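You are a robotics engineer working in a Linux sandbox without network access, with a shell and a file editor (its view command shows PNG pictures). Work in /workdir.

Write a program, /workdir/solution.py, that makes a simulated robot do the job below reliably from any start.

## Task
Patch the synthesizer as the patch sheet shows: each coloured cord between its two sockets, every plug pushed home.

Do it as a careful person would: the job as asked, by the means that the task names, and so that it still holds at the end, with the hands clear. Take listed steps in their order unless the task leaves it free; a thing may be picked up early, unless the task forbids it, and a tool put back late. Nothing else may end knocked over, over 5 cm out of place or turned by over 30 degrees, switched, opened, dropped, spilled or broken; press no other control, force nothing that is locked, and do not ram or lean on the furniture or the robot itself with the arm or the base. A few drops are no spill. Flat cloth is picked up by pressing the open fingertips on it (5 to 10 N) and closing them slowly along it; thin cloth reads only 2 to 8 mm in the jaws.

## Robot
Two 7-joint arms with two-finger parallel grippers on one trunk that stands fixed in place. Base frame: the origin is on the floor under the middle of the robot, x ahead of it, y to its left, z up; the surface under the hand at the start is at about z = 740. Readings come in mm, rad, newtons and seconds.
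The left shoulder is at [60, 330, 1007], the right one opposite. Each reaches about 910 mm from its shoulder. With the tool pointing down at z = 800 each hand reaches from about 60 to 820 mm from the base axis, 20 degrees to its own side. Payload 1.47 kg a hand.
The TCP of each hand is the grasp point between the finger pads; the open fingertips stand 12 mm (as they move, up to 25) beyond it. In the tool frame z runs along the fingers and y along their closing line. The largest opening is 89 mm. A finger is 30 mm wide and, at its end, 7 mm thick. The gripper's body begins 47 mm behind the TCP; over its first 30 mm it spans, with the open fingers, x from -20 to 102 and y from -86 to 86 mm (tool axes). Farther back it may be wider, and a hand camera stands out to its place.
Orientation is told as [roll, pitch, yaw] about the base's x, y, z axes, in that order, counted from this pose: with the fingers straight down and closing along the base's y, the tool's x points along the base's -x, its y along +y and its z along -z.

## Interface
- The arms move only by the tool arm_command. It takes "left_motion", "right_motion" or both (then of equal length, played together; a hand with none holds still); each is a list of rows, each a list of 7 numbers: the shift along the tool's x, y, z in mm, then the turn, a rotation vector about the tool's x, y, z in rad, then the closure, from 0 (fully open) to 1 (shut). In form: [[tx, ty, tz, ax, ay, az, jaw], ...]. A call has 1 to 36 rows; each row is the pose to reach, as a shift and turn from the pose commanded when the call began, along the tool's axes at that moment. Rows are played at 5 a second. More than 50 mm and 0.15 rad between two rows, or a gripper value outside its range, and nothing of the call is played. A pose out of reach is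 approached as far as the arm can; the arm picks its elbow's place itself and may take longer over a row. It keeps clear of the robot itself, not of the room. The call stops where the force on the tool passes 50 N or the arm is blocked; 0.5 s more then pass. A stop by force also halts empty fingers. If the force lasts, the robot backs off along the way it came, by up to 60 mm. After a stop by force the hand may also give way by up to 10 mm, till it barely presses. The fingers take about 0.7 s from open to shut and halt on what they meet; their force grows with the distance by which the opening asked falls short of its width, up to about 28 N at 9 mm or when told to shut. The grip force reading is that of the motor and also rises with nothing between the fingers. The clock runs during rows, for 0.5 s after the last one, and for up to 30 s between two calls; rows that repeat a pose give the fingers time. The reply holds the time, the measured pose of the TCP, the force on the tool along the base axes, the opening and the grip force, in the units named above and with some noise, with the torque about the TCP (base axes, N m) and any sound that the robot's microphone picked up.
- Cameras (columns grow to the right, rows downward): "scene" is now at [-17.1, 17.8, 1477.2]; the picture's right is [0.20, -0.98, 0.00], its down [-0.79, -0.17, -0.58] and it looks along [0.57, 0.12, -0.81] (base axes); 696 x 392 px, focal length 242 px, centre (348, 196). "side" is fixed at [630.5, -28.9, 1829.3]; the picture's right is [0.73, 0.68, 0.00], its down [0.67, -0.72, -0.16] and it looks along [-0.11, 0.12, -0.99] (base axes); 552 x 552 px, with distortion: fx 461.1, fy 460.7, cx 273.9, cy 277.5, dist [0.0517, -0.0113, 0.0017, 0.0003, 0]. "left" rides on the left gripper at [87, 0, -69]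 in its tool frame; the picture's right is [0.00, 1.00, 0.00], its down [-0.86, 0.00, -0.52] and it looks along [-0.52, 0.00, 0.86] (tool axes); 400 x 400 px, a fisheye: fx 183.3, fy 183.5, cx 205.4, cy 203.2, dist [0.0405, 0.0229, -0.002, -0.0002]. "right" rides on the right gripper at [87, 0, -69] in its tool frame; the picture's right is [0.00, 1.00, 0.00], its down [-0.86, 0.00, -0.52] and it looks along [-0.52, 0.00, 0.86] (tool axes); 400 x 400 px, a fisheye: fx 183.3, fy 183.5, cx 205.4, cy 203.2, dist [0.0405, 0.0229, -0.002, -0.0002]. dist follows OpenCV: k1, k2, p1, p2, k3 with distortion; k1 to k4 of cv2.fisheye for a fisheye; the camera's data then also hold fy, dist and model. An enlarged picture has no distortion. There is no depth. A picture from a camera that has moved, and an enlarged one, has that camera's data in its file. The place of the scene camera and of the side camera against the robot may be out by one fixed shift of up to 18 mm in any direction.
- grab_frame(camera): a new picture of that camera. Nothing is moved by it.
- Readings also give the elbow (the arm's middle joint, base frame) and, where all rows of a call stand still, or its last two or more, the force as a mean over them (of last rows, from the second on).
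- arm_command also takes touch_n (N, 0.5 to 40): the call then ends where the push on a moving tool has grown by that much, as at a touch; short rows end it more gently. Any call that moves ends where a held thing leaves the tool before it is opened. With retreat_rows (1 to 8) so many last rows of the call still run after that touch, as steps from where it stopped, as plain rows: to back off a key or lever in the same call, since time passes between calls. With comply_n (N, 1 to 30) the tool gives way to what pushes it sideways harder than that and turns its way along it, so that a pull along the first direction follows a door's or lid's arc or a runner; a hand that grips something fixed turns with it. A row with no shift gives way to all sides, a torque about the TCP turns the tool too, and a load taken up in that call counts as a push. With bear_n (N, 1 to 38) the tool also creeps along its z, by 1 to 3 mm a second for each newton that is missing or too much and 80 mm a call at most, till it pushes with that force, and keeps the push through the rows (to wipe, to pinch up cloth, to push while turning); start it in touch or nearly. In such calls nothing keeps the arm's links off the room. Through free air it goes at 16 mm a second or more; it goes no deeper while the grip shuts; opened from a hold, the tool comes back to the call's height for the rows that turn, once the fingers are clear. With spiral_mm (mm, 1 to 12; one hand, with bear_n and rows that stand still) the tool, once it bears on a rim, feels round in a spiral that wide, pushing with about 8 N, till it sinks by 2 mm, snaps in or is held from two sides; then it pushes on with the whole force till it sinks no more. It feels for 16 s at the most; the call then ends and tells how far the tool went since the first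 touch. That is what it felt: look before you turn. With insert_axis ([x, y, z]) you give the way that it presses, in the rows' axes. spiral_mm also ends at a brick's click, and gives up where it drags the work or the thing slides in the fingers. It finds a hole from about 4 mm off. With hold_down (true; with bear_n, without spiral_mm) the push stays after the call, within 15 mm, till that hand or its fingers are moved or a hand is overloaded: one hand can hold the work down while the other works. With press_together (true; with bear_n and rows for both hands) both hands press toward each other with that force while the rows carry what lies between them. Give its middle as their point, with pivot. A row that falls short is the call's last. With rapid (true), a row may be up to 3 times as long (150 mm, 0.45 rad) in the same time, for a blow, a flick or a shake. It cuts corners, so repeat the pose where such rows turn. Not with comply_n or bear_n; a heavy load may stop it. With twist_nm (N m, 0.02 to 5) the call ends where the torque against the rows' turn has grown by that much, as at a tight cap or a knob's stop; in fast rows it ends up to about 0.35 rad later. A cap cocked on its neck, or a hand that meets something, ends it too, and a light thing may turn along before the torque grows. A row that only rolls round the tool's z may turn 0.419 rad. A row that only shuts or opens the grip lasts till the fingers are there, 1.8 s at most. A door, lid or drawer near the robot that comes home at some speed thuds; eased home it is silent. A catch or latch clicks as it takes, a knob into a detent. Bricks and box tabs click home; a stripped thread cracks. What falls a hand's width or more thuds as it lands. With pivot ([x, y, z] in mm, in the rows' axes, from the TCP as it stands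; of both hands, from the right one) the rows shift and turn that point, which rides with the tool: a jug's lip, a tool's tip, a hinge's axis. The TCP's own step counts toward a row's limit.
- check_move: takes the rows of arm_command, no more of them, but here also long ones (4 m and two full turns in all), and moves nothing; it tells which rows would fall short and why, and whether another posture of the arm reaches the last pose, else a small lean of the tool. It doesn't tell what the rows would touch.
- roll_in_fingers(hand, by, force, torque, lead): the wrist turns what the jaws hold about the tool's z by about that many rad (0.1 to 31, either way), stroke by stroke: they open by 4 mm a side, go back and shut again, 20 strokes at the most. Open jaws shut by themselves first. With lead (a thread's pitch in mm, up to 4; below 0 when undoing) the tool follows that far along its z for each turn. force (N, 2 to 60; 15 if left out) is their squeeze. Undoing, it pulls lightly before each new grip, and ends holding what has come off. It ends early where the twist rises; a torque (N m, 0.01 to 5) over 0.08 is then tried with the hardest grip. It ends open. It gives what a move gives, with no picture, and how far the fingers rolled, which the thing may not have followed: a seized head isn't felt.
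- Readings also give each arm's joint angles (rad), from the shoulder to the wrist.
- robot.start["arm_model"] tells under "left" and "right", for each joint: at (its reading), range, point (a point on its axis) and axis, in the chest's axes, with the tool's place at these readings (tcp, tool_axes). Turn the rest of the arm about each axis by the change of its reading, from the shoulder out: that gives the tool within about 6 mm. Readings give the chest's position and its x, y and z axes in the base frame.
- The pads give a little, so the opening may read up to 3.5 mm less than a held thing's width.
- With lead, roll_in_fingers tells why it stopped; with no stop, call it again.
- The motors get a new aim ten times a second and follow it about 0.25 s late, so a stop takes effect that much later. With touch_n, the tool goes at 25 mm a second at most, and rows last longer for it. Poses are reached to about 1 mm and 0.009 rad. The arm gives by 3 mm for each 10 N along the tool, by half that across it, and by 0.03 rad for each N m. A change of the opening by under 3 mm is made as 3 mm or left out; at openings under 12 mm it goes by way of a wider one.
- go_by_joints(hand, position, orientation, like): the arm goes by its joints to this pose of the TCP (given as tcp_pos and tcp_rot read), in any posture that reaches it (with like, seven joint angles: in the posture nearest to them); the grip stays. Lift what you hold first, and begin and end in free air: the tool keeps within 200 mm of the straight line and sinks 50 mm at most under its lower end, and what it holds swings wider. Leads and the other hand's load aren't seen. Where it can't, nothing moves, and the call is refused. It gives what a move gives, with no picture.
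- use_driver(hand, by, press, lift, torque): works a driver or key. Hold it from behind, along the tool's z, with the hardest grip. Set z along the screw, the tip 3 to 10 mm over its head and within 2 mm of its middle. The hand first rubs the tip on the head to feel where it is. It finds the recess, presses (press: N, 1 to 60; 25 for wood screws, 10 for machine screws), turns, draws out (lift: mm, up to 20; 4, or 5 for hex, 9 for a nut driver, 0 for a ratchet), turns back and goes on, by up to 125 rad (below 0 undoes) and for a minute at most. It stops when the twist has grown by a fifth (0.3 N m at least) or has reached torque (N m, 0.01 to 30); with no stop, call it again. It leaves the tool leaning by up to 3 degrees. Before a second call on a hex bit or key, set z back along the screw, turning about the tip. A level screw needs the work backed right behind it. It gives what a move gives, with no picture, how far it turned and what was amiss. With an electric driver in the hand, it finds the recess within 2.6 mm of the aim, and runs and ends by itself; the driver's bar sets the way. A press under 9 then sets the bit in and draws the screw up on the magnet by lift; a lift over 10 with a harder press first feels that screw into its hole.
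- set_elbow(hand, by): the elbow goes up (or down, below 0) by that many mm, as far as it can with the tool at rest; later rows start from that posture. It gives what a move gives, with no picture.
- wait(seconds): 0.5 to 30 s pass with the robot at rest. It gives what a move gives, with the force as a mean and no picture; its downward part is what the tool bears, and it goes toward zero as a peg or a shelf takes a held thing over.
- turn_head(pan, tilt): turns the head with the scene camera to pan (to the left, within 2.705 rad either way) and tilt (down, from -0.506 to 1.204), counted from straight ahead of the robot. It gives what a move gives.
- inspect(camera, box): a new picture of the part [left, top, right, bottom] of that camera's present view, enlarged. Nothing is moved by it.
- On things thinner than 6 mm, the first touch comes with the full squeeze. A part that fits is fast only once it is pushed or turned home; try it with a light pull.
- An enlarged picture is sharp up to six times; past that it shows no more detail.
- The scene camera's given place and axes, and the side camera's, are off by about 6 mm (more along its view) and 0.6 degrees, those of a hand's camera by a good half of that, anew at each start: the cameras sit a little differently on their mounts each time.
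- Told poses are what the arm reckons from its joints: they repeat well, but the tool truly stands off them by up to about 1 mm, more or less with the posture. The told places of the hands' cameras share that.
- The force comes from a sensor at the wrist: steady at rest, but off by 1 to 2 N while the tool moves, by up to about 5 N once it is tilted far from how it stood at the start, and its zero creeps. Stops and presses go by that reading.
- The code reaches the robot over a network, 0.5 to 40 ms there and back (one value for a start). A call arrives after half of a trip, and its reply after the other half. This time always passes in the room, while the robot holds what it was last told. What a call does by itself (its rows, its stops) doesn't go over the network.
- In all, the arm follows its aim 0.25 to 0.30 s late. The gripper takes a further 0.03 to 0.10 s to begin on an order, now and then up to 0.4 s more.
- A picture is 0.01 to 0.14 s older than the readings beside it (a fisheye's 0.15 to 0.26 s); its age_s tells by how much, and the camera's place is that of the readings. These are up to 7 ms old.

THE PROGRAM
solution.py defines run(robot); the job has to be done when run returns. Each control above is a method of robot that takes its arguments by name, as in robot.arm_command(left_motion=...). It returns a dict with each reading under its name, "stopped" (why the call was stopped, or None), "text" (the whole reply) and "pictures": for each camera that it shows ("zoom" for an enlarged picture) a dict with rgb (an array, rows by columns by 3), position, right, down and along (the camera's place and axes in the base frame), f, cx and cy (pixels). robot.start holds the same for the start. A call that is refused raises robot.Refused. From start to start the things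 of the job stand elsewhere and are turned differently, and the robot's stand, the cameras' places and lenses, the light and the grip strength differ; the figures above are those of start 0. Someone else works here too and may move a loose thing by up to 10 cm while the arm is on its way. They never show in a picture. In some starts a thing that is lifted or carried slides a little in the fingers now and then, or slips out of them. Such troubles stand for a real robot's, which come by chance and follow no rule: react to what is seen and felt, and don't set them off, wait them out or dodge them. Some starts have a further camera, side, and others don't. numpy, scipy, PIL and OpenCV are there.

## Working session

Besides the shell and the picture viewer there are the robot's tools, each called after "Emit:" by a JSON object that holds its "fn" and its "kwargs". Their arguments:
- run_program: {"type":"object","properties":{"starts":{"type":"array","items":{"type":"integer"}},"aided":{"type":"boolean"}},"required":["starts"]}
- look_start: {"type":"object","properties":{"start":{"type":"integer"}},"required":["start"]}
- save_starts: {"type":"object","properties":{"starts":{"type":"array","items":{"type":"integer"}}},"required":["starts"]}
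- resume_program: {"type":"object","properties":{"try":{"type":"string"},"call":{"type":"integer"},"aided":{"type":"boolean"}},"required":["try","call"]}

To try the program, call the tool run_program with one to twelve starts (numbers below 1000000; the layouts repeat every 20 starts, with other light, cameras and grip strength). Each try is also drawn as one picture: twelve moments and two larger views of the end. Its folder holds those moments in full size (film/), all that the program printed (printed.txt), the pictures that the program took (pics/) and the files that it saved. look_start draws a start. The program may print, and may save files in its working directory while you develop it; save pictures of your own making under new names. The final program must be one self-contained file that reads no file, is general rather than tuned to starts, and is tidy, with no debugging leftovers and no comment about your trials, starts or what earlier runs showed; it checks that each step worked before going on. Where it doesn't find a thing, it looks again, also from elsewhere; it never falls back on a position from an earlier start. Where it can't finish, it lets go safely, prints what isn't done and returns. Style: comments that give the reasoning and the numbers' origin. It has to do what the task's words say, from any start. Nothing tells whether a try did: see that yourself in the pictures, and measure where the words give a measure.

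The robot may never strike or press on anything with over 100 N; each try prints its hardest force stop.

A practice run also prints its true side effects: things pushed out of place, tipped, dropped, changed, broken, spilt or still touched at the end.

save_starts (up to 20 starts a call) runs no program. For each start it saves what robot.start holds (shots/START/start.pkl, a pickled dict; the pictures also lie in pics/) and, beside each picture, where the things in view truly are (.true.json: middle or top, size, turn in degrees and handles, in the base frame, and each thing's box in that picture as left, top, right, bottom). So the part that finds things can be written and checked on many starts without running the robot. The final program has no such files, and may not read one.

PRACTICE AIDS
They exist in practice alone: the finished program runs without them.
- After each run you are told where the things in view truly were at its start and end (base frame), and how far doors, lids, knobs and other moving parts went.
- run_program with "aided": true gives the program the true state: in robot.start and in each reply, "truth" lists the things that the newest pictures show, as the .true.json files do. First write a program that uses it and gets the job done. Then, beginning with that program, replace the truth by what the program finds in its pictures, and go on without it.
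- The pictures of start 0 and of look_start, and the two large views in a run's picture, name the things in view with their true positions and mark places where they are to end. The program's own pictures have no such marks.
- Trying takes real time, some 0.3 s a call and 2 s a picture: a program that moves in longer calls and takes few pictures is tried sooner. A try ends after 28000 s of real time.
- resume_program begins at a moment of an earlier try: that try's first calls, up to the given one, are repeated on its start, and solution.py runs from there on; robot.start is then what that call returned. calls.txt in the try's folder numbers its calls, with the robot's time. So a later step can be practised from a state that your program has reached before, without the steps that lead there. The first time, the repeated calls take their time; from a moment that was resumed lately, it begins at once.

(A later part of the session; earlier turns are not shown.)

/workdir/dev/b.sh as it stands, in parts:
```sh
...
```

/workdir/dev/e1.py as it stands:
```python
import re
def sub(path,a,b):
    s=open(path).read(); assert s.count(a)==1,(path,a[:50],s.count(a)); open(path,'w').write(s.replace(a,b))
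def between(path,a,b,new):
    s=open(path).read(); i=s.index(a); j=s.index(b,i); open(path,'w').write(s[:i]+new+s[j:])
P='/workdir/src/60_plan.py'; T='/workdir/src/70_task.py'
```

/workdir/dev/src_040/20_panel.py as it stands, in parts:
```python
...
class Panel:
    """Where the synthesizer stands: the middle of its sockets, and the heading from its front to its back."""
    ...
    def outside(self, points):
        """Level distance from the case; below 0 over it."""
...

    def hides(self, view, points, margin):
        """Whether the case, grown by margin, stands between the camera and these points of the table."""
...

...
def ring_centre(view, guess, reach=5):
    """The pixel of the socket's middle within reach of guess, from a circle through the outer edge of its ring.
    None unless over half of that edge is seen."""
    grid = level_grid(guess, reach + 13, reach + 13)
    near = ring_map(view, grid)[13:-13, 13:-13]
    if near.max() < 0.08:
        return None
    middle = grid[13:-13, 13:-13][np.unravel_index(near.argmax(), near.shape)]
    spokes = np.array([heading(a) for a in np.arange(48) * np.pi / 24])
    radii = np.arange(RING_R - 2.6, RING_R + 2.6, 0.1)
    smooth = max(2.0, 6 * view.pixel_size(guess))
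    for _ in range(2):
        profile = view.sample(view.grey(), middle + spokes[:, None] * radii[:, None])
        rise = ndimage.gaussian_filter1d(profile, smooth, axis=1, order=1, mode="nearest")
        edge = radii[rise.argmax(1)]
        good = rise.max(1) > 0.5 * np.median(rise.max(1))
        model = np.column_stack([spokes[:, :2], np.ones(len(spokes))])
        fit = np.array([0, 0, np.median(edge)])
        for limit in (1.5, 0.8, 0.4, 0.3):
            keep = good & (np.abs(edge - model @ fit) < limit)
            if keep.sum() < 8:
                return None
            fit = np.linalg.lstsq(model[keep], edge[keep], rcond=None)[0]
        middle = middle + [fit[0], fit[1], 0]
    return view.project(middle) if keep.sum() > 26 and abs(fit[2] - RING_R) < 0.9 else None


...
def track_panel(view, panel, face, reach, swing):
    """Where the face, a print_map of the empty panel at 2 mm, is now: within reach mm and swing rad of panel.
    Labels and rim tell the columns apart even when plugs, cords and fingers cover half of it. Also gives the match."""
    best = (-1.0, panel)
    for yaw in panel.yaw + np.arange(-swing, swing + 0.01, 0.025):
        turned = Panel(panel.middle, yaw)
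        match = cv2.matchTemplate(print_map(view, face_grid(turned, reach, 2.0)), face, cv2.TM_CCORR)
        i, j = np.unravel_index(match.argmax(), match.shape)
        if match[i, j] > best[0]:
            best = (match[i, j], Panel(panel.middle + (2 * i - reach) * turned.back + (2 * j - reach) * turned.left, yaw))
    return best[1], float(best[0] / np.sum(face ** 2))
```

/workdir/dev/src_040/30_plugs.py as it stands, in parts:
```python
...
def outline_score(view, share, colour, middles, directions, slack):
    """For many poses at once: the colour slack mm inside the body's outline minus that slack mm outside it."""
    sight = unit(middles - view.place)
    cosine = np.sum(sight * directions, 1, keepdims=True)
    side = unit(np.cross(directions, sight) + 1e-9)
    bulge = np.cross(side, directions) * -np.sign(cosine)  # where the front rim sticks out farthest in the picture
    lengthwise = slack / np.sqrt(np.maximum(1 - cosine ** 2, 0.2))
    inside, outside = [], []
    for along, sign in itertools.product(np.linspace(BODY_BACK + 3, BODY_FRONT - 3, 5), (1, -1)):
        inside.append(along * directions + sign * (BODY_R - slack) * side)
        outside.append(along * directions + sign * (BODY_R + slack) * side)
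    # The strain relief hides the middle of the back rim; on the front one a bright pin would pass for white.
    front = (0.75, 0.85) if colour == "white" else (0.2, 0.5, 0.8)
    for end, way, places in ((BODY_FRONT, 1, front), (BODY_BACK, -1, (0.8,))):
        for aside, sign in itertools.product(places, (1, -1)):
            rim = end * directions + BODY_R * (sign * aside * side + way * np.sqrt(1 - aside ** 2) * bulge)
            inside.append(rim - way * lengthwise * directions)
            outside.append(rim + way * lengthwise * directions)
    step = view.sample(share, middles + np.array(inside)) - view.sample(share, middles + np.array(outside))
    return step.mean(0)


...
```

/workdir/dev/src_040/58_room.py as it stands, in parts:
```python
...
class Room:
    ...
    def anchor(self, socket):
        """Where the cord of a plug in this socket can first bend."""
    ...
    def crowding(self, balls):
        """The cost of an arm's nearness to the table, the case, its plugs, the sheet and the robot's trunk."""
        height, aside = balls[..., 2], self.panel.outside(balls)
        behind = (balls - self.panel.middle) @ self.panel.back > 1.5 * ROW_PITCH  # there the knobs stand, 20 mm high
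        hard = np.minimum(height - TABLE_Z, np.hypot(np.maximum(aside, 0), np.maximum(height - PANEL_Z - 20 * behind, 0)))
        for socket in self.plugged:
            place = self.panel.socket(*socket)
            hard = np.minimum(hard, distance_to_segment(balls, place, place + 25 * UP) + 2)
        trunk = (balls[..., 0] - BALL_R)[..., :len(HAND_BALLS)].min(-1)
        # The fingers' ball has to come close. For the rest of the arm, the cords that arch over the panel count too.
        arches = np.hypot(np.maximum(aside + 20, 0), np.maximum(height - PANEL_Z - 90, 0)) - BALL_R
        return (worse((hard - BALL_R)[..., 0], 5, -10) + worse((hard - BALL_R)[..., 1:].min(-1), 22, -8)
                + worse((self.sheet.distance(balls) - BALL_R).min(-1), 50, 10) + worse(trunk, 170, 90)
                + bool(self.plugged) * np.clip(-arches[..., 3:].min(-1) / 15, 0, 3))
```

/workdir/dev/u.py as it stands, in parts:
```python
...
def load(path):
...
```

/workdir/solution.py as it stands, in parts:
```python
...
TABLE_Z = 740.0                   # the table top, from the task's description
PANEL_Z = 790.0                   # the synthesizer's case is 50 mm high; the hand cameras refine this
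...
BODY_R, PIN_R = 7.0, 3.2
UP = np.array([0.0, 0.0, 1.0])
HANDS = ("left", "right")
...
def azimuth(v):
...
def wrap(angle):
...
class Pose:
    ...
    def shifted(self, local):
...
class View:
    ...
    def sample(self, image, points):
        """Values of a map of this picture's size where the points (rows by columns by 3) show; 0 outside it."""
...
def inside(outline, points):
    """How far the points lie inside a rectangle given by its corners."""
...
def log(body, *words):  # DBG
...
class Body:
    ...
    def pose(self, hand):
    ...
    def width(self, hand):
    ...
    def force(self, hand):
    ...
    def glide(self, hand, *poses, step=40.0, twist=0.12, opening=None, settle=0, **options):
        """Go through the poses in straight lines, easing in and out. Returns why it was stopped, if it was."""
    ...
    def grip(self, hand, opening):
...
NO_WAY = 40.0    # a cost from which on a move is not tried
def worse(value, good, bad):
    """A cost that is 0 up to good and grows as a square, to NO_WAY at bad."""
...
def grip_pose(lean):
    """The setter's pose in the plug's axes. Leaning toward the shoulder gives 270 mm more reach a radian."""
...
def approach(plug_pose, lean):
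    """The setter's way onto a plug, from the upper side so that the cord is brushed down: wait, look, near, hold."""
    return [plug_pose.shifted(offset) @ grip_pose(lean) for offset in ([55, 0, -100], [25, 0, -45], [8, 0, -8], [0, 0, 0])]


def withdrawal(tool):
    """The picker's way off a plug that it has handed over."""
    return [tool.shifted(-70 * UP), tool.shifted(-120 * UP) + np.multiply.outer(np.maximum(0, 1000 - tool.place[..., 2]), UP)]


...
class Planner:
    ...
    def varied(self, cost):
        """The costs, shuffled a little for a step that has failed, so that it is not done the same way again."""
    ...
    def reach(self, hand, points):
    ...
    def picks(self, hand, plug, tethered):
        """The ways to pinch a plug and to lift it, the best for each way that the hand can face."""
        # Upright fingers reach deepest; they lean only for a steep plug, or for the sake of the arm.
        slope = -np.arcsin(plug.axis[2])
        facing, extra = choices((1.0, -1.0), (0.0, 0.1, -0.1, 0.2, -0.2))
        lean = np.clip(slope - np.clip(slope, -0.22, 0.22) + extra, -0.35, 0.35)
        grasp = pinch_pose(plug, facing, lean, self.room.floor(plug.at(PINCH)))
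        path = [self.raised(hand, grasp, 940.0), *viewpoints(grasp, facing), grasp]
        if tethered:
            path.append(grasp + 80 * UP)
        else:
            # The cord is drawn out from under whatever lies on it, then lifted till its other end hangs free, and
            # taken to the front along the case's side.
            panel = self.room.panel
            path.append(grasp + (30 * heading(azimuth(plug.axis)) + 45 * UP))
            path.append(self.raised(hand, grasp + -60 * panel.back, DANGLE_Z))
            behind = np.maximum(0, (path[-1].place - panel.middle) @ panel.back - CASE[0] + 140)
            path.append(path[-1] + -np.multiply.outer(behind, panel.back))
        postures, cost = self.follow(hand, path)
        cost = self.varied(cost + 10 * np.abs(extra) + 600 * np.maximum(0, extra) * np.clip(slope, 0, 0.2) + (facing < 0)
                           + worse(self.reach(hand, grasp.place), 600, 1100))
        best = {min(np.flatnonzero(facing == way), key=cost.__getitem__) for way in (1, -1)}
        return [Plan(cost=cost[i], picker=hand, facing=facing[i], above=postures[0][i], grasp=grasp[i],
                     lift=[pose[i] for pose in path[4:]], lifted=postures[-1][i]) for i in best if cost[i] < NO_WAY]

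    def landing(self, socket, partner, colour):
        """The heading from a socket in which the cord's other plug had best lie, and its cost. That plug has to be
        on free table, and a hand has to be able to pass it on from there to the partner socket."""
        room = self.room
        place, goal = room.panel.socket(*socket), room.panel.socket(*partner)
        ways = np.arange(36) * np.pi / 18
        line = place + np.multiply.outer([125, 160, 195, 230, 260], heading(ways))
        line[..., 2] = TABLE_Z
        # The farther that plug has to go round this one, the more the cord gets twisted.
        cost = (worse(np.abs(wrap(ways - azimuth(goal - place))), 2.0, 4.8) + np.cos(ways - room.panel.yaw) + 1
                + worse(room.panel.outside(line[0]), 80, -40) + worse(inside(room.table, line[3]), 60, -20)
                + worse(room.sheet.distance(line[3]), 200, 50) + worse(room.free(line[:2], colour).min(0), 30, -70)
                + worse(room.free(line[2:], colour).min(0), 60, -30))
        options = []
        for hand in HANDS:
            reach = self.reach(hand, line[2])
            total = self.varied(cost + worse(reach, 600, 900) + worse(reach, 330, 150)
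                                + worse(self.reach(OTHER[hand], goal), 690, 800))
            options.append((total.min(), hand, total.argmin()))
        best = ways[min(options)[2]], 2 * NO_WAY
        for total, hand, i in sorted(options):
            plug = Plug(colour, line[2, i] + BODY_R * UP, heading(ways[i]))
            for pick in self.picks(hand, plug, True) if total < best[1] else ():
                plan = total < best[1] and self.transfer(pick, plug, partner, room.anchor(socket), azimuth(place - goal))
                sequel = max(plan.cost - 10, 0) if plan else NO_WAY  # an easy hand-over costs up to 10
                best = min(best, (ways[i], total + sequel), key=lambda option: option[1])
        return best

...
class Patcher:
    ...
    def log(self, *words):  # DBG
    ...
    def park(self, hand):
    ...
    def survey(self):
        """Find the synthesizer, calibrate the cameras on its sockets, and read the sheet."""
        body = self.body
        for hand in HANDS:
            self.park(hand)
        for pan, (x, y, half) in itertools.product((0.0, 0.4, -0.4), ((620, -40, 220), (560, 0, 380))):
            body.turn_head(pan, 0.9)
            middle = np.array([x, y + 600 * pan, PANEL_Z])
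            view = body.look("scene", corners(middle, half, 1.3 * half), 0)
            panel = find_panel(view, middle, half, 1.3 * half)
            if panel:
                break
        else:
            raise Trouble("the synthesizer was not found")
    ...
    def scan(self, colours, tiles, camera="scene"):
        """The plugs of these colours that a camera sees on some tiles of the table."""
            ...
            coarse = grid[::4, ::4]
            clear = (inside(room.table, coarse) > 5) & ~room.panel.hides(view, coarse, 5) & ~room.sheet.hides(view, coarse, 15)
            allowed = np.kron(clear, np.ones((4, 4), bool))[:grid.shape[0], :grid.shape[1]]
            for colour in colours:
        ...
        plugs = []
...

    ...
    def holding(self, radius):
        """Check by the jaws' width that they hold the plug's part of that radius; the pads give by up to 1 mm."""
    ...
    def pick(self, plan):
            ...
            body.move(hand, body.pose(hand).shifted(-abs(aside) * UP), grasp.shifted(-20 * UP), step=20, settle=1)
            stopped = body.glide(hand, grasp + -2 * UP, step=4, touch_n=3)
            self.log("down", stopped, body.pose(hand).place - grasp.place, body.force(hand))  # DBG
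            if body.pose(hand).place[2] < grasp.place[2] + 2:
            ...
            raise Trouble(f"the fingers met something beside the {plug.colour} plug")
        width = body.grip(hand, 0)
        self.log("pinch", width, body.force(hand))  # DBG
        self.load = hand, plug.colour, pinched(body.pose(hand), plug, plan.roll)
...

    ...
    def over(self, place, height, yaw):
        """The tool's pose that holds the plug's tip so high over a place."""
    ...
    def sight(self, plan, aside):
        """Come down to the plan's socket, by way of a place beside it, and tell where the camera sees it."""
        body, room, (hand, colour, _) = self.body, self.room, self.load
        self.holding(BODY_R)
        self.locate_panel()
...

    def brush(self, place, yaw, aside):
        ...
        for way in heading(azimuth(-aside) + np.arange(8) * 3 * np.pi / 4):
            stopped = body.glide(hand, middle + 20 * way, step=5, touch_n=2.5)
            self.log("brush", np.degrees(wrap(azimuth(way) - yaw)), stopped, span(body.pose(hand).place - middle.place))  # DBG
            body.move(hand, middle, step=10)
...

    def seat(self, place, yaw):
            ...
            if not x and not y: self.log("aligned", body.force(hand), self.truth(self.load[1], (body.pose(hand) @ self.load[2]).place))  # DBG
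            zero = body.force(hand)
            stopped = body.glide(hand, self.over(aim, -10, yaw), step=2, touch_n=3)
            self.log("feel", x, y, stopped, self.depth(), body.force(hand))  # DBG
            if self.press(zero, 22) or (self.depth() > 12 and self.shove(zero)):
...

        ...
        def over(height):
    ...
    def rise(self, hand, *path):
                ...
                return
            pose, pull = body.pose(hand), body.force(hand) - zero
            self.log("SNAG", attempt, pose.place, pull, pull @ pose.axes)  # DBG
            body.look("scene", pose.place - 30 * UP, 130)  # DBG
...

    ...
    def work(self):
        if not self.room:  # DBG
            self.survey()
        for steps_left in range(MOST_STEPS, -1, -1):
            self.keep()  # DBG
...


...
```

```bash
cd /workdir && python3 - <<'E'
exec(open('/workdir/dev/e1.py').read())
p='src/20_panel.py'
sub(p,"""        for limit in (1.5, 0.8, 0.4, 0.3):
            keep = good & (np.abs(edge - model @ fit) < limit)""","""        for tolerance in (1.5, 0.8, 0.4, 0.3):
            keep = good & (np.abs(edge - model @ fit) < tolerance)""")
sub(p,"""            best = (match[i, j], Panel(panel.middle + (2 * i - reach) * turned.back + (2 * j - reach) * turned.left, yaw))
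""","""            shift = (2 * i - reach) * turned.back + (2 * j - reach) * turned.left
            best = (match[i, j], Panel(panel.middle + shift, yaw))
""")
p='src/30_plugs.py'
sub(p,"    inside, outside = [], []","    inner, outer = [], []")
sub(p,"        inside.append(along * directions","        inner.append(along * directions")
sub(p,"        outside.append(along * directions","        outer.append(along * directions")
sub(p,"            inside.append(rim - way","            inner.append(rim - way")
sub(p,"            outside.append(rim + way","            outer.append(rim + way")
sub(p,"np.array(inside)) - view.sample(share, middles + np.array(outside))","np.array(inner)) - view.sample(share, middles + np.array(outer))")
p='src/58_room.py'
sub(p,"""        hard = np.minimum(height - TABLE_Z, np.hypot(np.maximum(aside, 0), np.maximum(height - PANEL_Z - 20 * behind, 0)))
""","""        case = np.hypot(np.maximum(aside, 0), np.maximum(height - PANEL_Z - 20 * behind, 0))
        hard = np.minimum(height - TABLE_Z, case)
""")
sub(P,"""    return [plug_pose.shifted(offset) @ grip_pose(lean) for offset in ([55, 0, -100], [25, 0, -45], [8, 0, -8], [0, 0, 0])]
""","""    offsets = [55, 0, -100], [25, 0, -45], [8, 0, -8], [0, 0, 0]
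    return [plug_pose.shifted(offset) @ grip_pose(lean) for offset in offsets]
""")
sub(P,"""    return [tool.shifted(-70 * UP), tool.shifted(-120 * UP) + np.multiply.outer(np.maximum(0, 1000 - tool.place[..., 2]), UP)]
""","""    rise = np.multiply.outer(np.maximum(0, 1000 - tool.place[..., 2]), UP)
    return [tool.shifted(-70 * UP), tool.shifted(-120 * UP) + rise]
""")
sub(P,"""        cost = self.varied(cost + 10 * np.abs(extra) + 600 * np.maximum(0, extra) * np.clip(slope, 0, 0.2) + (facing < 0)
                           + worse(self.reach(hand, grasp.place), 600, 1100))
""","""        cost = self.varied(cost + 10 * np.abs(extra) + 600 * np.maximum(0, extra) * np.clip(slope, 0, 0.2)
                           + (facing < 0) + worse(self.reach(hand, grasp.place), 600, 1100))
""")
sub(P,"""        best = ways[min(options)[2]], 2 * NO_WAY
""","""        best, back = (ways[min(options)[2]], 2 * NO_WAY), azimuth(place - goal)
""")
sub(P,"room.anchor(socket), azimuth(place - goal))\n                sequel","room.anchor(socket), back)\n                sequel")
sub(T,"""            clear = (inside(room.table, coarse) > 5) & ~room.panel.hides(view, coarse, 5) & ~room.sheet.hides(view, coarse, 15)
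""","""            hidden = room.panel.hides(view, coarse, 5) | room.sheet.hides(view, coarse, 15)
            clear = (inside(room.table, coarse) > 5) & ~hidden
""")
sub(T,"""            stopped = body.glide(hand, grasp + -2 * UP, step=4, touch_n=3)
            self.log("down", stopped, body""","""            body.glide(hand, grasp + -2 * UP, step=4, touch_n=3)
            self.log("down", body.reading["stopped"], body""")
sub(T,"""            stopped = body.glide(hand, middle + 20 * way, step=5, touch_n=2.5)
            self.log("brush", np.degrees(wrap(azimuth(way) - yaw)), stopped,""","""            body.glide(hand, middle + 20 * way, step=5, touch_n=2.5)
            self.log("brush", np.degrees(wrap(azimuth(way) - yaw)), body.reading["stopped"],""")
sub(T,"""            stopped = body.glide(hand, self.over(aim, -10, yaw), step=2, touch_n=3)
            self.log("feel", x, y, stopped,""","""            body.glide(hand, self.over(aim, -10, yaw), step=2, touch_n=3)
            self.log("feel", x, y, body.reading["stopped"],""")
sub(T,"""        if not self.room:  # DBG
            self.survey()
""","""        self.survey()
""")
sub(T,'''        body = self.body
        for hand in HANDS:
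            self.park(hand)
        for pan,''','''        if self.room: return  # DBG
        body = self.body
        for hand in HANDS:
            self.park(hand)
        for pan,''')
E
dev/b.sh s && python3 -m py_compile solution.py && awk 'length > 120 {print FNR": "length}' solution.py; wc solution.py
python3 - <<'E'
# simple unused-name check
import ast,re
src=open('/workdir/solution.py').read(); t=ast.parse(src)
names=set()
for n in ast.walk(t):
    if isinstance(n,(ast.FunctionDef,ast.ClassDef)): names.add(n.name)
for n in t.body:
    if isinstance(n,ast.Assign):
        for x in ast.walk(n.targets[0]):
            if isinstance(x,ast.Name): names.add(x.id)
    if isinstance(n,(ast.Import,ast.ImportFrom)):
        for a in n.names: names.add(a.asname or a.name)
for k in sorted(names):
    if len(re.findall(r'\b'+k+r'\b',src))<2: print('unused',k)
glob=set()
for n in t.body:
    if isinstance(n,(ast.FunctionDef,ast.ClassDef)): glob.add(n.name)
for f in ast.walk(t):
    if isinstance(f,ast.FunctionDef):
        st={x.id for x in ast.walk(f) if isinstance(x,ast.Name) and isinstance(x.ctx,ast.Store)}|{a.arg for a in f.args.args}
        ld={x.id for x in ast.walk(f) if isinstance(x,ast.Name) and isinstance(x.ctx,ast.Load)}
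        for k in st-ld-{'_','self'}: print('unused local',f.name,k)
        for k in st&glob: print('shadow',f.name,k)
E
```

```text
 1844 12423 99115 solution.py
unused __add__
unused __matmul__
unused local pick width
unused local sight colour
unused local rise pull
```

```bash
cd /workdir && python3 - <<'E'
exec(open('/workdir/dev/e1.py').read())
sub(T,"""        width = body.grip(hand, 0)
        self.log("pinch", width, body""","""        body.grip(hand, 0)
        self.log("pinch", body.width(hand), body""")
sub(T,"""        body, room, (hand, colour, _) = self.body, self.room, self.load
        self.holding(BODY_R)""","""        body, room, hand = self.body, self.room, self.load[0]
        self.holding(BODY_R)""")
sub(T,"""        zero = body.force(hand)
        for attempt in range(14):""","""        zero = body.force(hand)  # DBG
        for attempt in range(14):""")
sub(T,"""            pose, pull = body.pose(hand), body.force(hand) - zero
""","""            pose = body.pose(hand)
            pull = body.force(hand) - zero  # DBG
""")
E
rm -rf dev/src_041; cp -r src dev/src_041; dev/b.sh d && python3 -m py_compile solution.py
```

```text
(no output)
```

Emit:
{"fn": "run_program", "kwargs": {"starts": [48,51,52,53,54,55,58,59,79,63,70,77]}}

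```text
start 48: the program ran to its end; ended at 1694 s after 930 calls; force stops 0; side effects: none; picture: runs/041_start48/film.png
truly, at the start (base frame, mm): white patch cord middle [617.0, -249.0, 743.0]; white patch plug middle [523.0, -293.0, 747.0], turned -53.0 degrees; white patch plug middle [546.0, -325.0, 747.0], turned -54.0 degrees; red patch cord middle [804.0, 197.0, 743.0]; red patch plug middle [703.0, 224.0, 747.0], turned -93.0 degrees; red patch plug middle [701.0, 184.0, 747.0], turned -94.0 degrees; yellow patch cord middle [810.0, -484.0, 743.0]; yellow patch plug middle [716.0, -438.0, 747.0], turned -105.0 degrees; yellow patch plug middle [706.0, -476.0, 747.0], turned -105.0 degrees; blue patch cord middle [681.0, 92.0, 743.0]; blue patch plug middle [602.0, 161.0, 747.0], turned -120.0 degrees; blue patch plug middle [582.0, 127.0, 747.0], turned -120.0 degrees; green patch cord middle [616.0, 400.0, 743.0]; green patch plug middle [512.0, 411.0, 747.0], turned -84.0 degrees; green patch plug middle [516.0, 371.0, 747.0], turned -84.0 degrees; orange patch cord middle [692.0, -417.0, 743.0]
truly, at the end (base frame, mm): white patch cord middle [596.0, 27.0, 820.0]; white patch plug middle [632.0, -12.0, 795.0], turned -22.0 degrees; white patch plug middle [634.0, 34.0, 795.0], turned 110.0 degrees; red patch cord middle [600.0, -66.0, 844.0]; red patch plug middle [630.0, -58.0, 795.0], turned -74.0 degrees; red patch plug middle [595.0, -11.0, 795.0], turned 178.0 degrees; yellow patch cord middle [582.0, -76.0, 880.0]; yellow patch plug middle [625.0, -150.0, 795.0], turned -85.0 degrees; yellow patch plug middle [558.0, -9.0, 795.0], turned 153.0 degrees; blue patch cord middle [563.0, -112.0, 840.0]; blue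 patch plug middle [556.0, -55.0, 798.0], turned 106.0 degrees; blue patch plug middle [628.0, -104.0, 795.0], turned 29.0 degrees; green patch cord middle [563.0, -164.0, 840.0]; green patch plug middle [623.0, -196.0, 795.0], turned 125.0 degrees; green patch plug middle [554.0, -101.0, 795.0], turned 53.0 degrees; orange patch cord middle [547.0, -191.0, 833.0]
All 7 cords are patched.

start 51: the program ran to its end; ended at 1511 s after 783 calls; force stops 0; side effects: none; picture: runs/041_start51/film.png
truly, at the start (base frame, mm): white patch cord middle [739.0, -193.0, 743.0]; white patch plug middle [635.0, -191.0, 747.0], turned -80.0 degrees; white patch plug middle [641.0, -230.0, 747.0], turned -80.0 degrees; red patch cord middle [852.0, 341.0, 743.0]; red patch plug middle [748.0, 332.0, 747.0], turned -73.0 degrees; red patch plug middle [759.0, 294.0, 747.0], turned -73.0 degrees; yellow patch cord middle [606.0, -407.0, 743.0]; yellow patch plug middle [517.0, -352.0, 747.0], turned -111.0 degrees; yellow patch plug middle [503.0, -390.0, 747.0], turned -111.0 degrees; blue patch cord middle [690.0, 244.0, 743.0]; blue patch plug middle [594.0, 286.0, 747.0], turned -103.0 degrees; blue patch plug middle [585.0, 247.0, 747.0], turned -103.0 degrees; green patch cord middle [599.0, 416.0, 743.0]; green patch plug middle [503.0, 375.0, 747.0], turned -56.0 degrees; green patch plug middle [525.0, 343.0, 747.0], turned -56.0 degrees; orange patch cord middle [712.0, -328.0, 743.0]
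truly, at the end (base frame, mm): white patch cord middle [666.0, 106.0, 815.0]; white patch plug middle [699.0, 72.0, 795.0], turned 45.0 degrees; white patch plug middle [712.0, 116.0, 795.0], turned 171.0 degrees; red patch cord middle [708.0, 75.0, 853.0]; red patch plug middle [686.0, 28.0, 795.0], turned -74.0 degrees; red patch plug middle [663.0, 82.0, 795.0], turned 71.0 degrees; yellow patch cord middle [603.0, 19.0, 854.0]; yellow patch plug middle [659.0, -61.0, 795.0], turned 9.0 degrees; yellow patch plug middle [628.0, 93.0, 795.0], turned 94.0 degrees; blue patch cord middle [666.0, 28.0, 865.0]; blue patch plug middle [673.0, -17.0, 795.0], turned -109.0 degrees; blue patch plug middle [615.0, 49.0, 795.0], turned 40.0 degrees; green patch cord middle [660.0, -36.0, 850.0]; green patch plug middle [602.0, 4.0, 795.0], turned -75.0 degrees; green patch plug middle [646.0, -105.0, 795.0], turned 45.0 degrees; orange patch cord middle [647.0, -60.0, 817.0]
All 7 cords are patched.

start 52: the program ran to its end; ended at 1524 s after 774 calls; force stops 0; side effects: none; picture: runs/041_start52/film.png
truly, at the start (base frame, mm): white patch cord middle [627.0, -232.0, 743.0]; white patch plug middle [522.0, -223.0, 747.0], turned -83.0 degrees; white patch plug middle [527.0, -263.0, 747.0], turned -83.0 degrees; red patch cord middle [571.0, 180.0, 743.0]; red patch plug middle [473.0, 145.0, 747.0], turned -59.0 degrees; red patch plug middle [493.0, 111.0, 747.0], turned -59.0 degrees; yellow patch cord middle [730.0, -453.0, 743.0]; yellow patch plug middle [628.0, -430.0, 747.0], turned -92.0 degrees; yellow patch plug middle [627.0, -469.0, 747.0], turned -92.0 degrees; blue patch cord middle [756.0, 176.0, 743.0]; blue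 patch plug middle [670.0, 192.0, 747.0], turned -86.0 degrees; blue patch plug middle [673.0, 152.0, 747.0], turned -86.0 degrees; green patch cord middle [764.0, 376.0, 743.0]; green patch plug middle [684.0, 443.0, 747.0], turned -119.0 degrees; green patch plug middle [665.0, 409.0, 747.0], turned -119.0 degrees; orange patch cord middle [618.0, -346.0, 743.0]
truly, at the end (base frame, mm): white patch cord middle [615.0, 93.0, 825.0]; white patch plug middle [646.0, 31.0, 795.0], turned -27.0 degrees; white patch plug middle [644.0, 77.0, 795.0], turned 90.0 degrees; red patch cord middle [585.0, -12.0, 822.0]; red patch plug middle [649.0, -15.0, 795.0], turned 72.0 degrees; red patch plug middle [609.0, 29.0, 795.0], turned 46.0 degrees; yellow patch cord middle [600.0, -41.0, 879.0]; yellow patch plug middle [654.0, -107.0, 795.0], turned -81.0 degrees; yellow patch plug middle [573.0, 27.0, 795.0], turned 172.0 degrees; blue patch cord middle [596.0, -44.0, 869.0]; blue patch plug middle [575.0, -19.0, 795.0], turned 87.0 degrees; blue patch plug middle [651.0, -61.0, 795.0], turned 97.0 degrees; green patch cord middle [590.0, -140.0, 849.0]; green patch plug middle [657.0, -152.0, 795.0], turned 85.0 degrees; green patch plug middle [578.0, -65.0, 795.0], turned -120.0 degrees; orange patch cord middle [568.0, -132.0, 845.0]
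All 7 cords are patched.

start 53: the program ran to its end; ended at 1760 s after 923 calls; force stops 0; side effects: none; picture: runs/041_start53/film.png
truly, at the start (base frame, mm): white patch cord middle [610.0, -214.0, 743.0]; white patch plug middle [507.0, -194.0, 747.0], turned -90.0 degrees; white patch plug middle [507.0, -234.0, 747.0], turned -90.0 degrees; red patch cord middle [718.0, 232.0, 747.0]; red patch plug middle [632.0, 284.0, 747.0], turned 53.0 degrees; red patch plug middle [619.0, 246.0, 748.0], turned 87.0 degrees; yellow patch cord middle [575.0, -369.0, 743.0]; yellow patch plug middle [471.0, -371.0, 747.0], turned -78.0 degrees; yellow patch plug middle [479.0, -410.0, 747.0], turned -78.0 degrees; blue patch cord middle [551.0, 185.0, 743.0]; blue patch plug middle [483.0, 264.0, 747.0], turned -128.0 degrees; blue patch plug middle [458.0, 233.0, 747.0], turned -128.0 degrees; green patch cord middle [653.0, 517.0, 743.0]; green patch plug middle [549.0, 511.0, 747.0], turned -75.0 degrees; green patch plug middle [559.0, 473.0, 747.0], turned -75.0 degrees; orange patch cord middle [624.0, -314.0, 743.0]
truly, at the end (base frame, mm): white patch cord middle [520.0, 125.0, 853.0]; white patch plug middle [535.0, 59.0, 795.0], turned -79.0 degrees; white patch plug middle [535.0, 105.0, 795.0], turned 61.0 degrees; red patch cord middle [486.0, 41.0, 850.0]; red patch plug middle [535.0, 13.0, 795.0], turned -79.0 degrees; red patch plug middle [498.0, 59.0, 795.0], turned -143.0 degrees; yellow patch cord middle [493.0, -11.0, 885.0]; yellow patch plug middle [461.0, 58.0, 795.0], turned 170.0 degrees; yellow patch plug middle [536.0, -79.0, 795.0], turned -32.0 degrees; blue patch cord middle [496.0, 32.0, 847.0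]; blue patch plug middle [461.0, 12.0, 795.0], turned 28.0 degrees; blue patch plug middle [536.0, -33.0, 795.0], turned 97.0 degrees; green patch cord middle [507.0, -42.0, 840.0]; green patch plug middle [462.0, -34.0, 795.0], turned -6.0 degrees; green patch plug middle [536.0, -125.0, 795.0], turned 96.0 degrees; orange patch cord middle [500.0, -67.0, 836.0]
All 7 cords are patched.

start 54: the program ran to its end; ended at 1545 s after 744 calls; force stops 0; side effects: none; picture: runs/041_start54/film.png
truly, at the start (base frame, mm): white patch cord middle [841.0, -217.0, 743.0]; white patch plug middle [740.0, -189.0, 747.0], turned -94.0 degrees; white patch plug middle [737.0, -228.0, 747.0], turned -95.0 degrees; red patch cord middle [752.0, 314.0, 743.0]; red patch plug middle [649.0, 332.0, 747.0], turned -88.0 degrees; red patch plug middle [650.0, 292.0, 747.0], turned -89.0 degrees; yellow patch cord middle [747.0, -327.0, 743.0]; yellow patch plug middle [648.0, -359.0, 747.0], turned -61.0 degrees; yellow patch plug middle [668.0, -394.0, 747.0], turned -61.0 degrees; blue patch cord middle [692.0, 238.0, 743.0]; blue patch plug middle [587.0, 252.0, 747.0], turned -78.0 degrees; blue patch plug middle [595.0, 213.0, 747.0], turned -78.0 degrees; green patch cord middle [820.0, 486.0, 743.0]; green patch plug middle [716.0, 488.0, 747.0], turned -80.0 degrees; green patch plug middle [723.0, 449.0, 747.0], turned -80.0 degrees; orange patch cord middle [671.0, -214.0, 743.0]
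truly, at the end (base frame, mm): white patch cord middle [609.0, 128.0, 827.0]; white patch plug middle [642.0, 81.0, 795.0], turned -40.0 degrees; white patch plug middle [648.0, 127.0, 795.0], turned 92.0 degrees; red patch cord middle [608.0, 93.0, 850.0]; red patch plug middle [605.0, 86.0, 795.0], turned -13.0 degrees; red patch plug middle [636.0, 36.0, 795.0], turned 118.0 degrees; yellow patch cord middle [582.0, 21.0, 878.0]; yellow patch plug middle [625.0, -56.0, 795.0], turned -59.0 degrees; yellow patch plug middle [568.0, 90.0, 795.0], turned 162.0 degrees; blue patch cord middle [616.0, 64.0, 853.0]; blue patch plug middle [563.0, 45.0, 795.0], turned -27.0 degrees; blue patch plug middle [631.0, -10.0, 795.0], turned 34.0 degrees; green patch cord middle [565.0, -73.0, 851.0]; green patch plug middle [557.0, -1.0, 795.0], turned -171.0 degrees; green patch plug middle [619.0, -101.0, 795.0], turned 145.0 degrees; orange patch cord middle [551.0, -64.0, 826.0]
All 7 cords are patched.

start 55: the program ran to its end; ended at 1565 s after 752 calls; force stops 1, the hardest at 50 N; side effects: none; picture: runs/041_start55/film.png
truly, at the start (base frame, mm): white patch cord middle [661.0, -303.0, 743.0]; white patch plug middle [557.0, -287.0, 747.0], turned -87.0 degrees; white patch plug middle [559.0, -327.0, 747.0], turned -87.0 degrees; red patch cord middle [723.0, 234.0, 743.0]; red patch plug middle [619.0, 222.0, 747.0], turned -72.0 degrees; red patch plug middle [631.0, 184.0, 747.0], turned -72.0 degrees; yellow patch cord middle [691.0, -544.0, 743.0]; yellow patch plug middle [615.0, -472.0, 747.0], turned -123.0 degrees; yellow patch plug middle [593.0, -506.0, 747.0], turned -123.0 degrees; blue patch cord middle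 [584.0, 155.0, 743.0]; blue patch plug middle [483.0, 180.0, 747.0], turned -93.0 degrees; blue patch plug middle [481.0, 140.0, 747.0], turned -93.0 degrees; green patch cord middle [521.0, 353.0, 743.0]; green patch plug middle [429.0, 401.0, 747.0], turned -106.0 degrees; green patch plug middle [418.0, 363.0, 747.0], turned -106.0 degrees; orange patch cord middle [620.0, -398.0, 743.0]
truly, at the end (base frame, mm): white patch cord middle [558.0, 30.0, 820.0]; white patch plug middle [598.0, -23.0, 795.0], turned 9.0 degrees; white patch plug middle [588.0, 22.0, 795.0], turned 107.0 degrees; red patch cord middle [568.0, -79.0, 831.0]; red patch plug middle [608.0, -68.0, 795.0], turned -152.0 degrees; red patch plug middle [562.0, -31.0, 795.0], turned 143.0 degrees; yellow patch cord middle [589.0, -83.0, 873.0]; yellow patch plug middle [627.0, -158.0, 795.0], turned -103.0 degrees; yellow patch plug middle [526.0, -39.0, 795.0], turned 93.0 degrees; blue patch cord middle [575.0, -51.0, 839.0]; blue patch plug middle [535.0, -84.0, 795.0], turned 26.0 degrees; blue patch plug middle [618.0, -113.0, 795.0], turned 122.0 degrees; green patch cord middle [571.0, -197.0, 843.0]; green patch plug middle [637.0, -203.0, 795.0], turned 125.0 degrees; green patch plug middle [545.0, -129.0, 795.0], turned 30.0 degrees; orange patch cord middle [548.0, -191.0, 828.0]
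All 7 cords are patched.

start 58: the program ran to its end; ended at 1721 s after 902 calls; force stops 0; side effects: none; picture: runs/041_start58/film.png
truly, at the start (base frame, mm): white patch cord middle [725.0, -266.0, 743.0]; white patch plug middle [624.0, -240.0, 747.0], turned -93.0 degrees; white patch plug middle [622.0, -280.0, 747.0], turned -93.0 degrees; red patch cord middle [743.0, 265.0, 743.0]; red patch plug middle [640.0, 282.0, 747.0], turned -88.0 degrees; red patch plug middle [641.0, 242.0, 747.0], turned -88.0 degrees; yellow patch cord middle [551.0, -350.0, 743.0]; yellow patch plug middle [453.0, -314.0, 747.0], turned -100.0 degrees; yellow patch plug middle [447.0, -353.0, 747.0], turned -100.0 degrees; blue patch cord middle [635.0, 225.0, 743.0]; blue patch plug middle [535.0, 193.0, 747.0], turned -61.0 degrees; blue patch plug middle [555.0, 158.0, 747.0], turned -61.0 degrees; green patch cord middle [769.0, 443.0, 743.0]; green patch plug middle [664.0, 447.0, 747.0], turned -80.0 degrees; green patch plug middle [671.0, 407.0, 747.0], turned -80.0 degrees; orange patch cord middle [575.0, -277.0, 743.0]
truly, at the end (base frame, mm): white patch cord middle [725.0, -266.0, 743.0]; white patch plug middle [624.0, -240.0, 747.0], turned -93.0 degrees; white patch plug middle [622.0, -280.0, 747.0], turned -93.0 degrees; red patch cord middle [656.0, 38.0, 827.0]; red patch plug middle [631.0, 22.0, 795.0], turned -11.0 degrees; red patch plug middle [664.0, -27.0, 795.0], turned 31.0 degrees; yellow patch cord middle [631.0, -38.0, 860.0]; yellow patch plug middle [594.0, 25.0, 795.0], turned 114.0 degrees; yellow patch plug middle [656.0, -119.0, 796.0], turned 141.0 degrees; blue patch cord middle [598.0, -71.0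, 831.0]; blue patch plug middle [590.0, -21.0, 795.0], turned 71.0 degrees; blue patch plug middle [660.0, -72.0, 795.0], turned 58.0 degrees; green patch cord middle [641.0, -86.0, 834.0]; green patch plug middle [586.0, -66.0, 796.0], turned -13.0 degrees; green patch plug middle [652.0, -164.0, 795.0], turned 91.0 degrees; orange patch cord middle [587.0, -149.0, 883.0]
Trying again: the fingers met something beside the white plug
Trying again: the fingers met something beside the white plug
Trying again: the fingers met something beside the white plug
Trying again: the fingers met something beside the white plug
Trying again: the fingers met something beside the white plug
Trying again: the fingers met something beside the white plug
Trying again: the fingers met something beside the white plug
Trying again: the fingers met something beside the white plug
Not patched: white

start 59: the program ran to its end; ended at 2689 s after 1226 calls; force stops 0; side effects: none; picture: runs/041_start59/film.png
truly, at the start (base frame, mm): white patch cord middle [761.0, -357.0, 743.0]; white patch plug middle [658.0, -342.0, 747.0], turned -87.0 degrees; white patch plug middle [659.0, -381.0, 747.0], turned -87.0 degrees; red patch cord middle [602.0, 94.0, 743.0]; red patch plug middle [505.0, 132.0, 747.0], turned -100.0 degrees; red patch plug middle [498.0, 93.0, 747.0], turned -100.0 degrees; yellow patch cord middle [793.0, -482.0, 743.0]; yellow patch plug middle [693.0, -510.0, 747.0], turned -64.0 degrees; yellow patch plug middle [711.0, -545.0, 747.0], turned -64.0 degrees; blue patch cord middle [596.0, -47.0, 743.0]; blue patch plug middle [508.0, 8.0, 747.0], turned -109.0 degrees; blue patch plug middle [492.0, -28.0, 747.0], turned -113.0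 degrees; green patch cord middle [608.0, 325.0, 743.0]; green patch plug middle [505.0, 343.0, 747.0], turned -88.0 degrees; green patch plug middle [506.0, 303.0, 747.0], turned -88.0 degrees; orange patch cord middle [607.0, -399.0, 743.0]
truly, at the end (base frame, mm): white patch cord middle [671.0, -38.0, 818.0]; white patch plug middle [689.0, -27.0, 795.0], turned 109.0 degrees; white patch plug middle [702.0, -71.0, 795.0], turned 123.0 degrees; red patch cord middle [695.0, -68.0, 870.0]; red patch plug middle [666.0, -81.0, 795.0], turned 26.0 degrees; red patch plug middle [714.0, -116.0, 795.0], turned 25.0 degrees; yellow patch cord middle [681.0, -145.0, 879.0]; yellow patch plug middle [630.0, -91.0, 795.0], turned 72.0 degrees; yellow patch plug middle [739.0, -205.0, 795.0], turned 83.0 degrees; blue patch cord middle [671.0, -136.0, 854.0]; blue patch plug middle [726.0, -160.0, 795.0], turned -128.0 degrees; blue patch plug middle [643.0, -136.0, 795.0], turned -41.0 degrees; green patch cord middle [682.0, -216.0, 880.0]; green patch plug middle [655.0, -180.0, 795.0], turned 37.0 degrees; green patch plug middle [751.0, -249.0, 795.0], turned 69.0 degrees; orange patch cord middle [488.0, 203.0, 746.0]
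Trying again: the blue plug could not be carried off
Trying again: the fingers met something beside the blue plug
Not patched: orange

start 79: the program ran to its end; ended at 2121 s after 915 calls; force stops 0; side effects: none; picture: runs/041_start79/film.png
truly, at the start (base frame, mm): white patch cord middle [761.0, -357.0, 743.0]; white patch plug middle [658.0, -342.0, 747.0], turned -87.0 degrees; white patch plug middle [659.0, -381.0, 747.0], turned -87.0 degrees; red patch cord middle [602.0, 94.0, 743.0]; red patch plug middle [505.0, 132.0, 747.0], turned -100.0 degrees; red patch plug middle [498.0, 93.0, 747.0], turned -100.0 degrees; yellow patch cord middle [793.0, -482.0, 743.0]; yellow patch plug middle [693.0, -510.0, 747.0], turned -64.0 degrees; yellow patch plug middle [711.0, -545.0, 747.0], turned -64.0 degrees; blue patch cord middle [596.0, -47.0, 743.0]; blue patch plug middle [508.0, 8.0, 747.0], turned -109.0 degrees; blue patch plug middle [492.0, -28.0, 747.0], turned -113.0 degrees; green patch cord middle [608.0, 325.0, 743.0]; green patch plug middle [505.0, 343.0, 747.0], turned -88.0 degrees; green patch plug middle [506.0, 303.0, 747.0], turned -88.0 degrees; orange patch cord middle [607.0, -399.0, 743.0]
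truly, at the end (base frame, mm): white patch cord middle [681.0, -39.0, 820.0]; white patch plug middle [692.0, -28.0, 795.0], turned 116.0 degrees; white patch plug middle [704.0, -72.0, 795.0], turned 123.0 degrees; red patch cord middle [680.0, -52.0, 853.0]; red patch plug middle [668.0, -82.0, 795.0], turned 26.0 degrees; red patch plug middle [715.0, -117.0, 795.0], turned 25.0 degrees; yellow patch cord middle [680.0, -142.0, 882.0]; yellow patch plug middle [632.0, -91.0, 795.0], turned 154.0 degrees; yellow patch plug middle [738.0, -206.0, 795.0], turned 54.0 degrees; blue patch cord middle [690.0, -113.0, 857.0]; blue patch plug middle [727.0, -161.0, 795.0], turned -30.0 degrees; blue patch plug middle [644.0, -136.0, 795.0], turned 5.0 degrees; green patch cord middle [680.0, -234.0, 864.0]; green patch plug middle [750.0, -250.0, 795.0], turned 177.0 degrees; green patch plug middle [655.0, -180.0, 795.0], turned 60.0 degrees; orange patch cord middle [508.0, 177.0, 745.0]
Trying again: the blue plug could not be carried off
Not patched: orange

start 63: the program ran to its end; ended at 1426 s after 717 calls; force stops 0; side effects: none; picture: runs/041_start63/film.png
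truly, at the start (base frame, mm): white patch cord middle [671.0, -218.0, 743.0]; white patch plug middle [572.0, -184.0, 747.0], turned -98.0 degrees; white patch plug middle [566.0, -223.0, 747.0], turned -98.0 degrees; red patch cord middle [820.0, 281.0, 743.0]; red patch plug middle [723.0, 321.0, 747.0], turned -101.0 degrees; red patch plug middle [715.0, 282.0, 747.0], turned -101.0 degrees; yellow patch cord middle [647.0, -320.0, 743.0]; yellow patch plug middle [542.0, -328.0, 747.0], turned -60.0 degrees; yellow patch plug middle [562.0, -362.0, 747.0], turned -60.0 degrees; blue patch cord middle [677.0, 246.0, 743.0]; blue patch plug middle [576.0, 274.0, 747.0], turned -94.0 degrees; blue patch plug middle [573.0, 234.0, 747.0], turned -94.0 degrees; green patch cord middle [607.0, 414.0, 743.0]; green patch plug middle [503.0, 421.0, 747.0], turned -83.0 degrees; green patch plug middle [508.0, 381.0, 747.0], turned -83.0 degrees; orange patch cord middle [775.0, -292.0, 743.0]
truly, at the end (base frame, mm): white patch cord middle [657.0, 137.0, 820.0]; white patch plug middle [672.0, 71.0, 795.0], turned -26.0 degrees; white patch plug middle [679.0, 116.0, 795.0], turned 73.0 degrees; red patch cord middle [669.0, 40.0, 823.0]; red patch plug middle [635.0, 76.0, 795.0], turned 110.0 degrees; red patch plug middle [665.0, 25.0, 795.0], turned 87.0 degrees; yellow patch cord middle [644.0, 22.0, 850.0]; yellow patch plug middle [652.0, -66.0, 795.0], turned -58.0 degrees; yellow patch plug middle [599.0, 81.0, 795.0], turned 52.0 degrees; blue patch cord middle [608.0, -21.0, 840.0]; blue patch plug middle [659.0, -20.0, 795.0], turned -172.0 degrees; blue patch plug middle [592.0, 36.0, 795.0], turned 87.0 degrees; green patch cord middle [634.0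, -24.0, 833.0]; green patch plug middle [586.0, -10.0, 795.0], turned 6.0 degrees; green patch plug middle [646.0, -111.0, 795.0], turned 56.0 degrees; orange patch cord middle [578.0, -69.0, 826.0]
All 7 cords are patched.

start 70: the program ran to its end; ended at 1433 s after 703 calls; force stops 0; side effects: none; picture: runs/041_start70/film.png
truly, at the start (base frame, mm): white patch cord middle [655.0, -267.0, 743.0]; white patch plug middle [554.0, -242.0, 747.0], turned -93.0 degrees; white patch plug middle [552.0, -281.0, 747.0], turned -93.0 degrees; red patch cord middle [533.0, 203.0, 743.0]; red patch plug middle [429.0, 189.0, 747.0], turned -71.0 degrees; red patch plug middle [442.0, 151.0, 747.0], turned -71.0 degrees; yellow patch cord middle [687.0, -369.0, 743.0]; yellow patch plug middle [588.0, -402.0, 747.0], turned -61.0 degrees; yellow patch plug middle [607.0, -436.0, 747.0], turned -61.0 degrees; blue patch cord middle [731.0, 171.0, 743.0]; blue patch plug middle [628.0, 192.0, 747.0], turned -90.0 degrees; blue patch plug middle [628.0, 152.0, 747.0], turned -91.0 degrees; green patch cord middle [758.0, 476.0, 743.0]; green patch plug middle [658.0, 445.0, 747.0], turned -61.0 degrees; green patch plug middle [677.0, 410.0, 747.0], turned -61.0 degrees; orange patch cord middle [538.0, -377.0, 743.0]
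truly, at the end (base frame, mm): white patch cord middle [592.0, 59.0, 819.0]; white patch plug middle [584.0, 58.0, 795.0], turned 126.0 degrees; white patch plug middle [580.0, 12.0, 795.0], turned 87.0 degrees; red patch cord middle [556.0, 14.0, 856.0]; red patch plug middle [576.0, -34.0, 795.0], turned -82.0 degrees; red patch plug middle [543.0, 16.0, 795.0], turned 109.0 degrees; yellow patch cord middle [496.0, -61.0, 858.0]; yellow patch plug middle [568.0, -125.0, 795.0], turned 54.0 degrees; yellow patch plug middle [506.0, 19.0, 795.0], turned 113.0 degrees; blue patch cord middle [543.0, -9.0, 862.0]; blue patch plug middle [502.0, -27.0, 795.0], turned -5.0 degrees; blue patch plug middle [572.0, -79.0, 795.0], turned 90.0 degrees; green patch cord middle [564.0, -112.0, 843.0]; green patch plug middle [498.0, -73.0, 795.0], turned -89.0 degrees; green patch plug middle [564.0, -171.0, 795.0], turned 86.0 degrees; orange patch cord middle [505.0, -114.0, 828.0]
All 7 cords are patched.

start 77: the program ran to its end; ended at 1497 s after 743 calls; force stops 0; side effects: none; picture: runs/041_start77/film.png
truly, at the start (base frame, mm): white patch cord middle [755.0, -257.0, 743.0]; white patch plug middle [653.0, -233.0, 747.0], turned -91.0 degrees; white patch plug middle [651.0, -273.0, 747.0], turned -92.0 degrees; red patch cord middle [733.0, 239.0, 743.0]; red patch plug middle [633.0, 268.0, 747.0], turned -95.0 degrees; red patch plug middle [629.0, 228.0, 747.0], turned -95.0 degrees; yellow patch cord middle [795.0, -417.0, 743.0]; yellow patch plug middle [691.0, -426.0, 747.0], turned -74.0 degrees; yellow patch plug middle [702.0, -464.0, 747.0], turned -74.0 degrees; blue patch cord middle [726.0, 175.0, 743.0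]; blue patch plug middle [623.0, 195.0, 747.0], turned -90.0 degrees; blue patch plug middle [623.0, 155.0, 747.0], turned -90.0 degrees; green patch cord middle [608.0, 349.0, 743.0]; green patch plug middle [518.0, 312.0, 747.0], turned -71.0 degrees; green patch plug middle [531.0, 275.0, 747.0], turned -71.0 degrees; orange patch cord middle [731.0, -331.0, 743.0]
truly, at the end (base frame, mm): white patch cord middle [672.0, 70.0, 819.0]; white patch plug middle [703.0, 21.0, 795.0], turned 8.0 degrees; white patch plug middle [718.0, 64.0, 795.0], turned 110.0 degrees; red patch cord middle [655.0, 7.0, 845.0]; red patch plug middle [688.0, -23.0, 795.0], turned 177.0 degrees; red patch plug middle [668.0, 33.0, 795.0], turned 26.0 degrees; yellow patch cord middle [602.0, -33.0, 850.0]; yellow patch plug middle [658.0, -110.0, 795.0], turned 51.0 degrees; yellow patch plug middle [633.0, 45.0, 795.0], turned 122.0 degrees; blue patch cord middle [618.0, -36.0, 855.0]; blue patch plug middle [618.0, 1.0, 795.0], turned 48.0 degrees; blue patch plug middle [673.0, -66.0, 795.0], turned 75.0 degrees; green patch cord middle [599.0, -115.0, 851.0]; green patch plug middle [643.0, -153.0, 795.0], turned 125.0 degrees; green patch plug middle [603.0, -42.0, 795.0], turned 26.0 degrees; orange patch cord middle [565.0, -109.0, 839.0]
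All 7 cords are patched.
```

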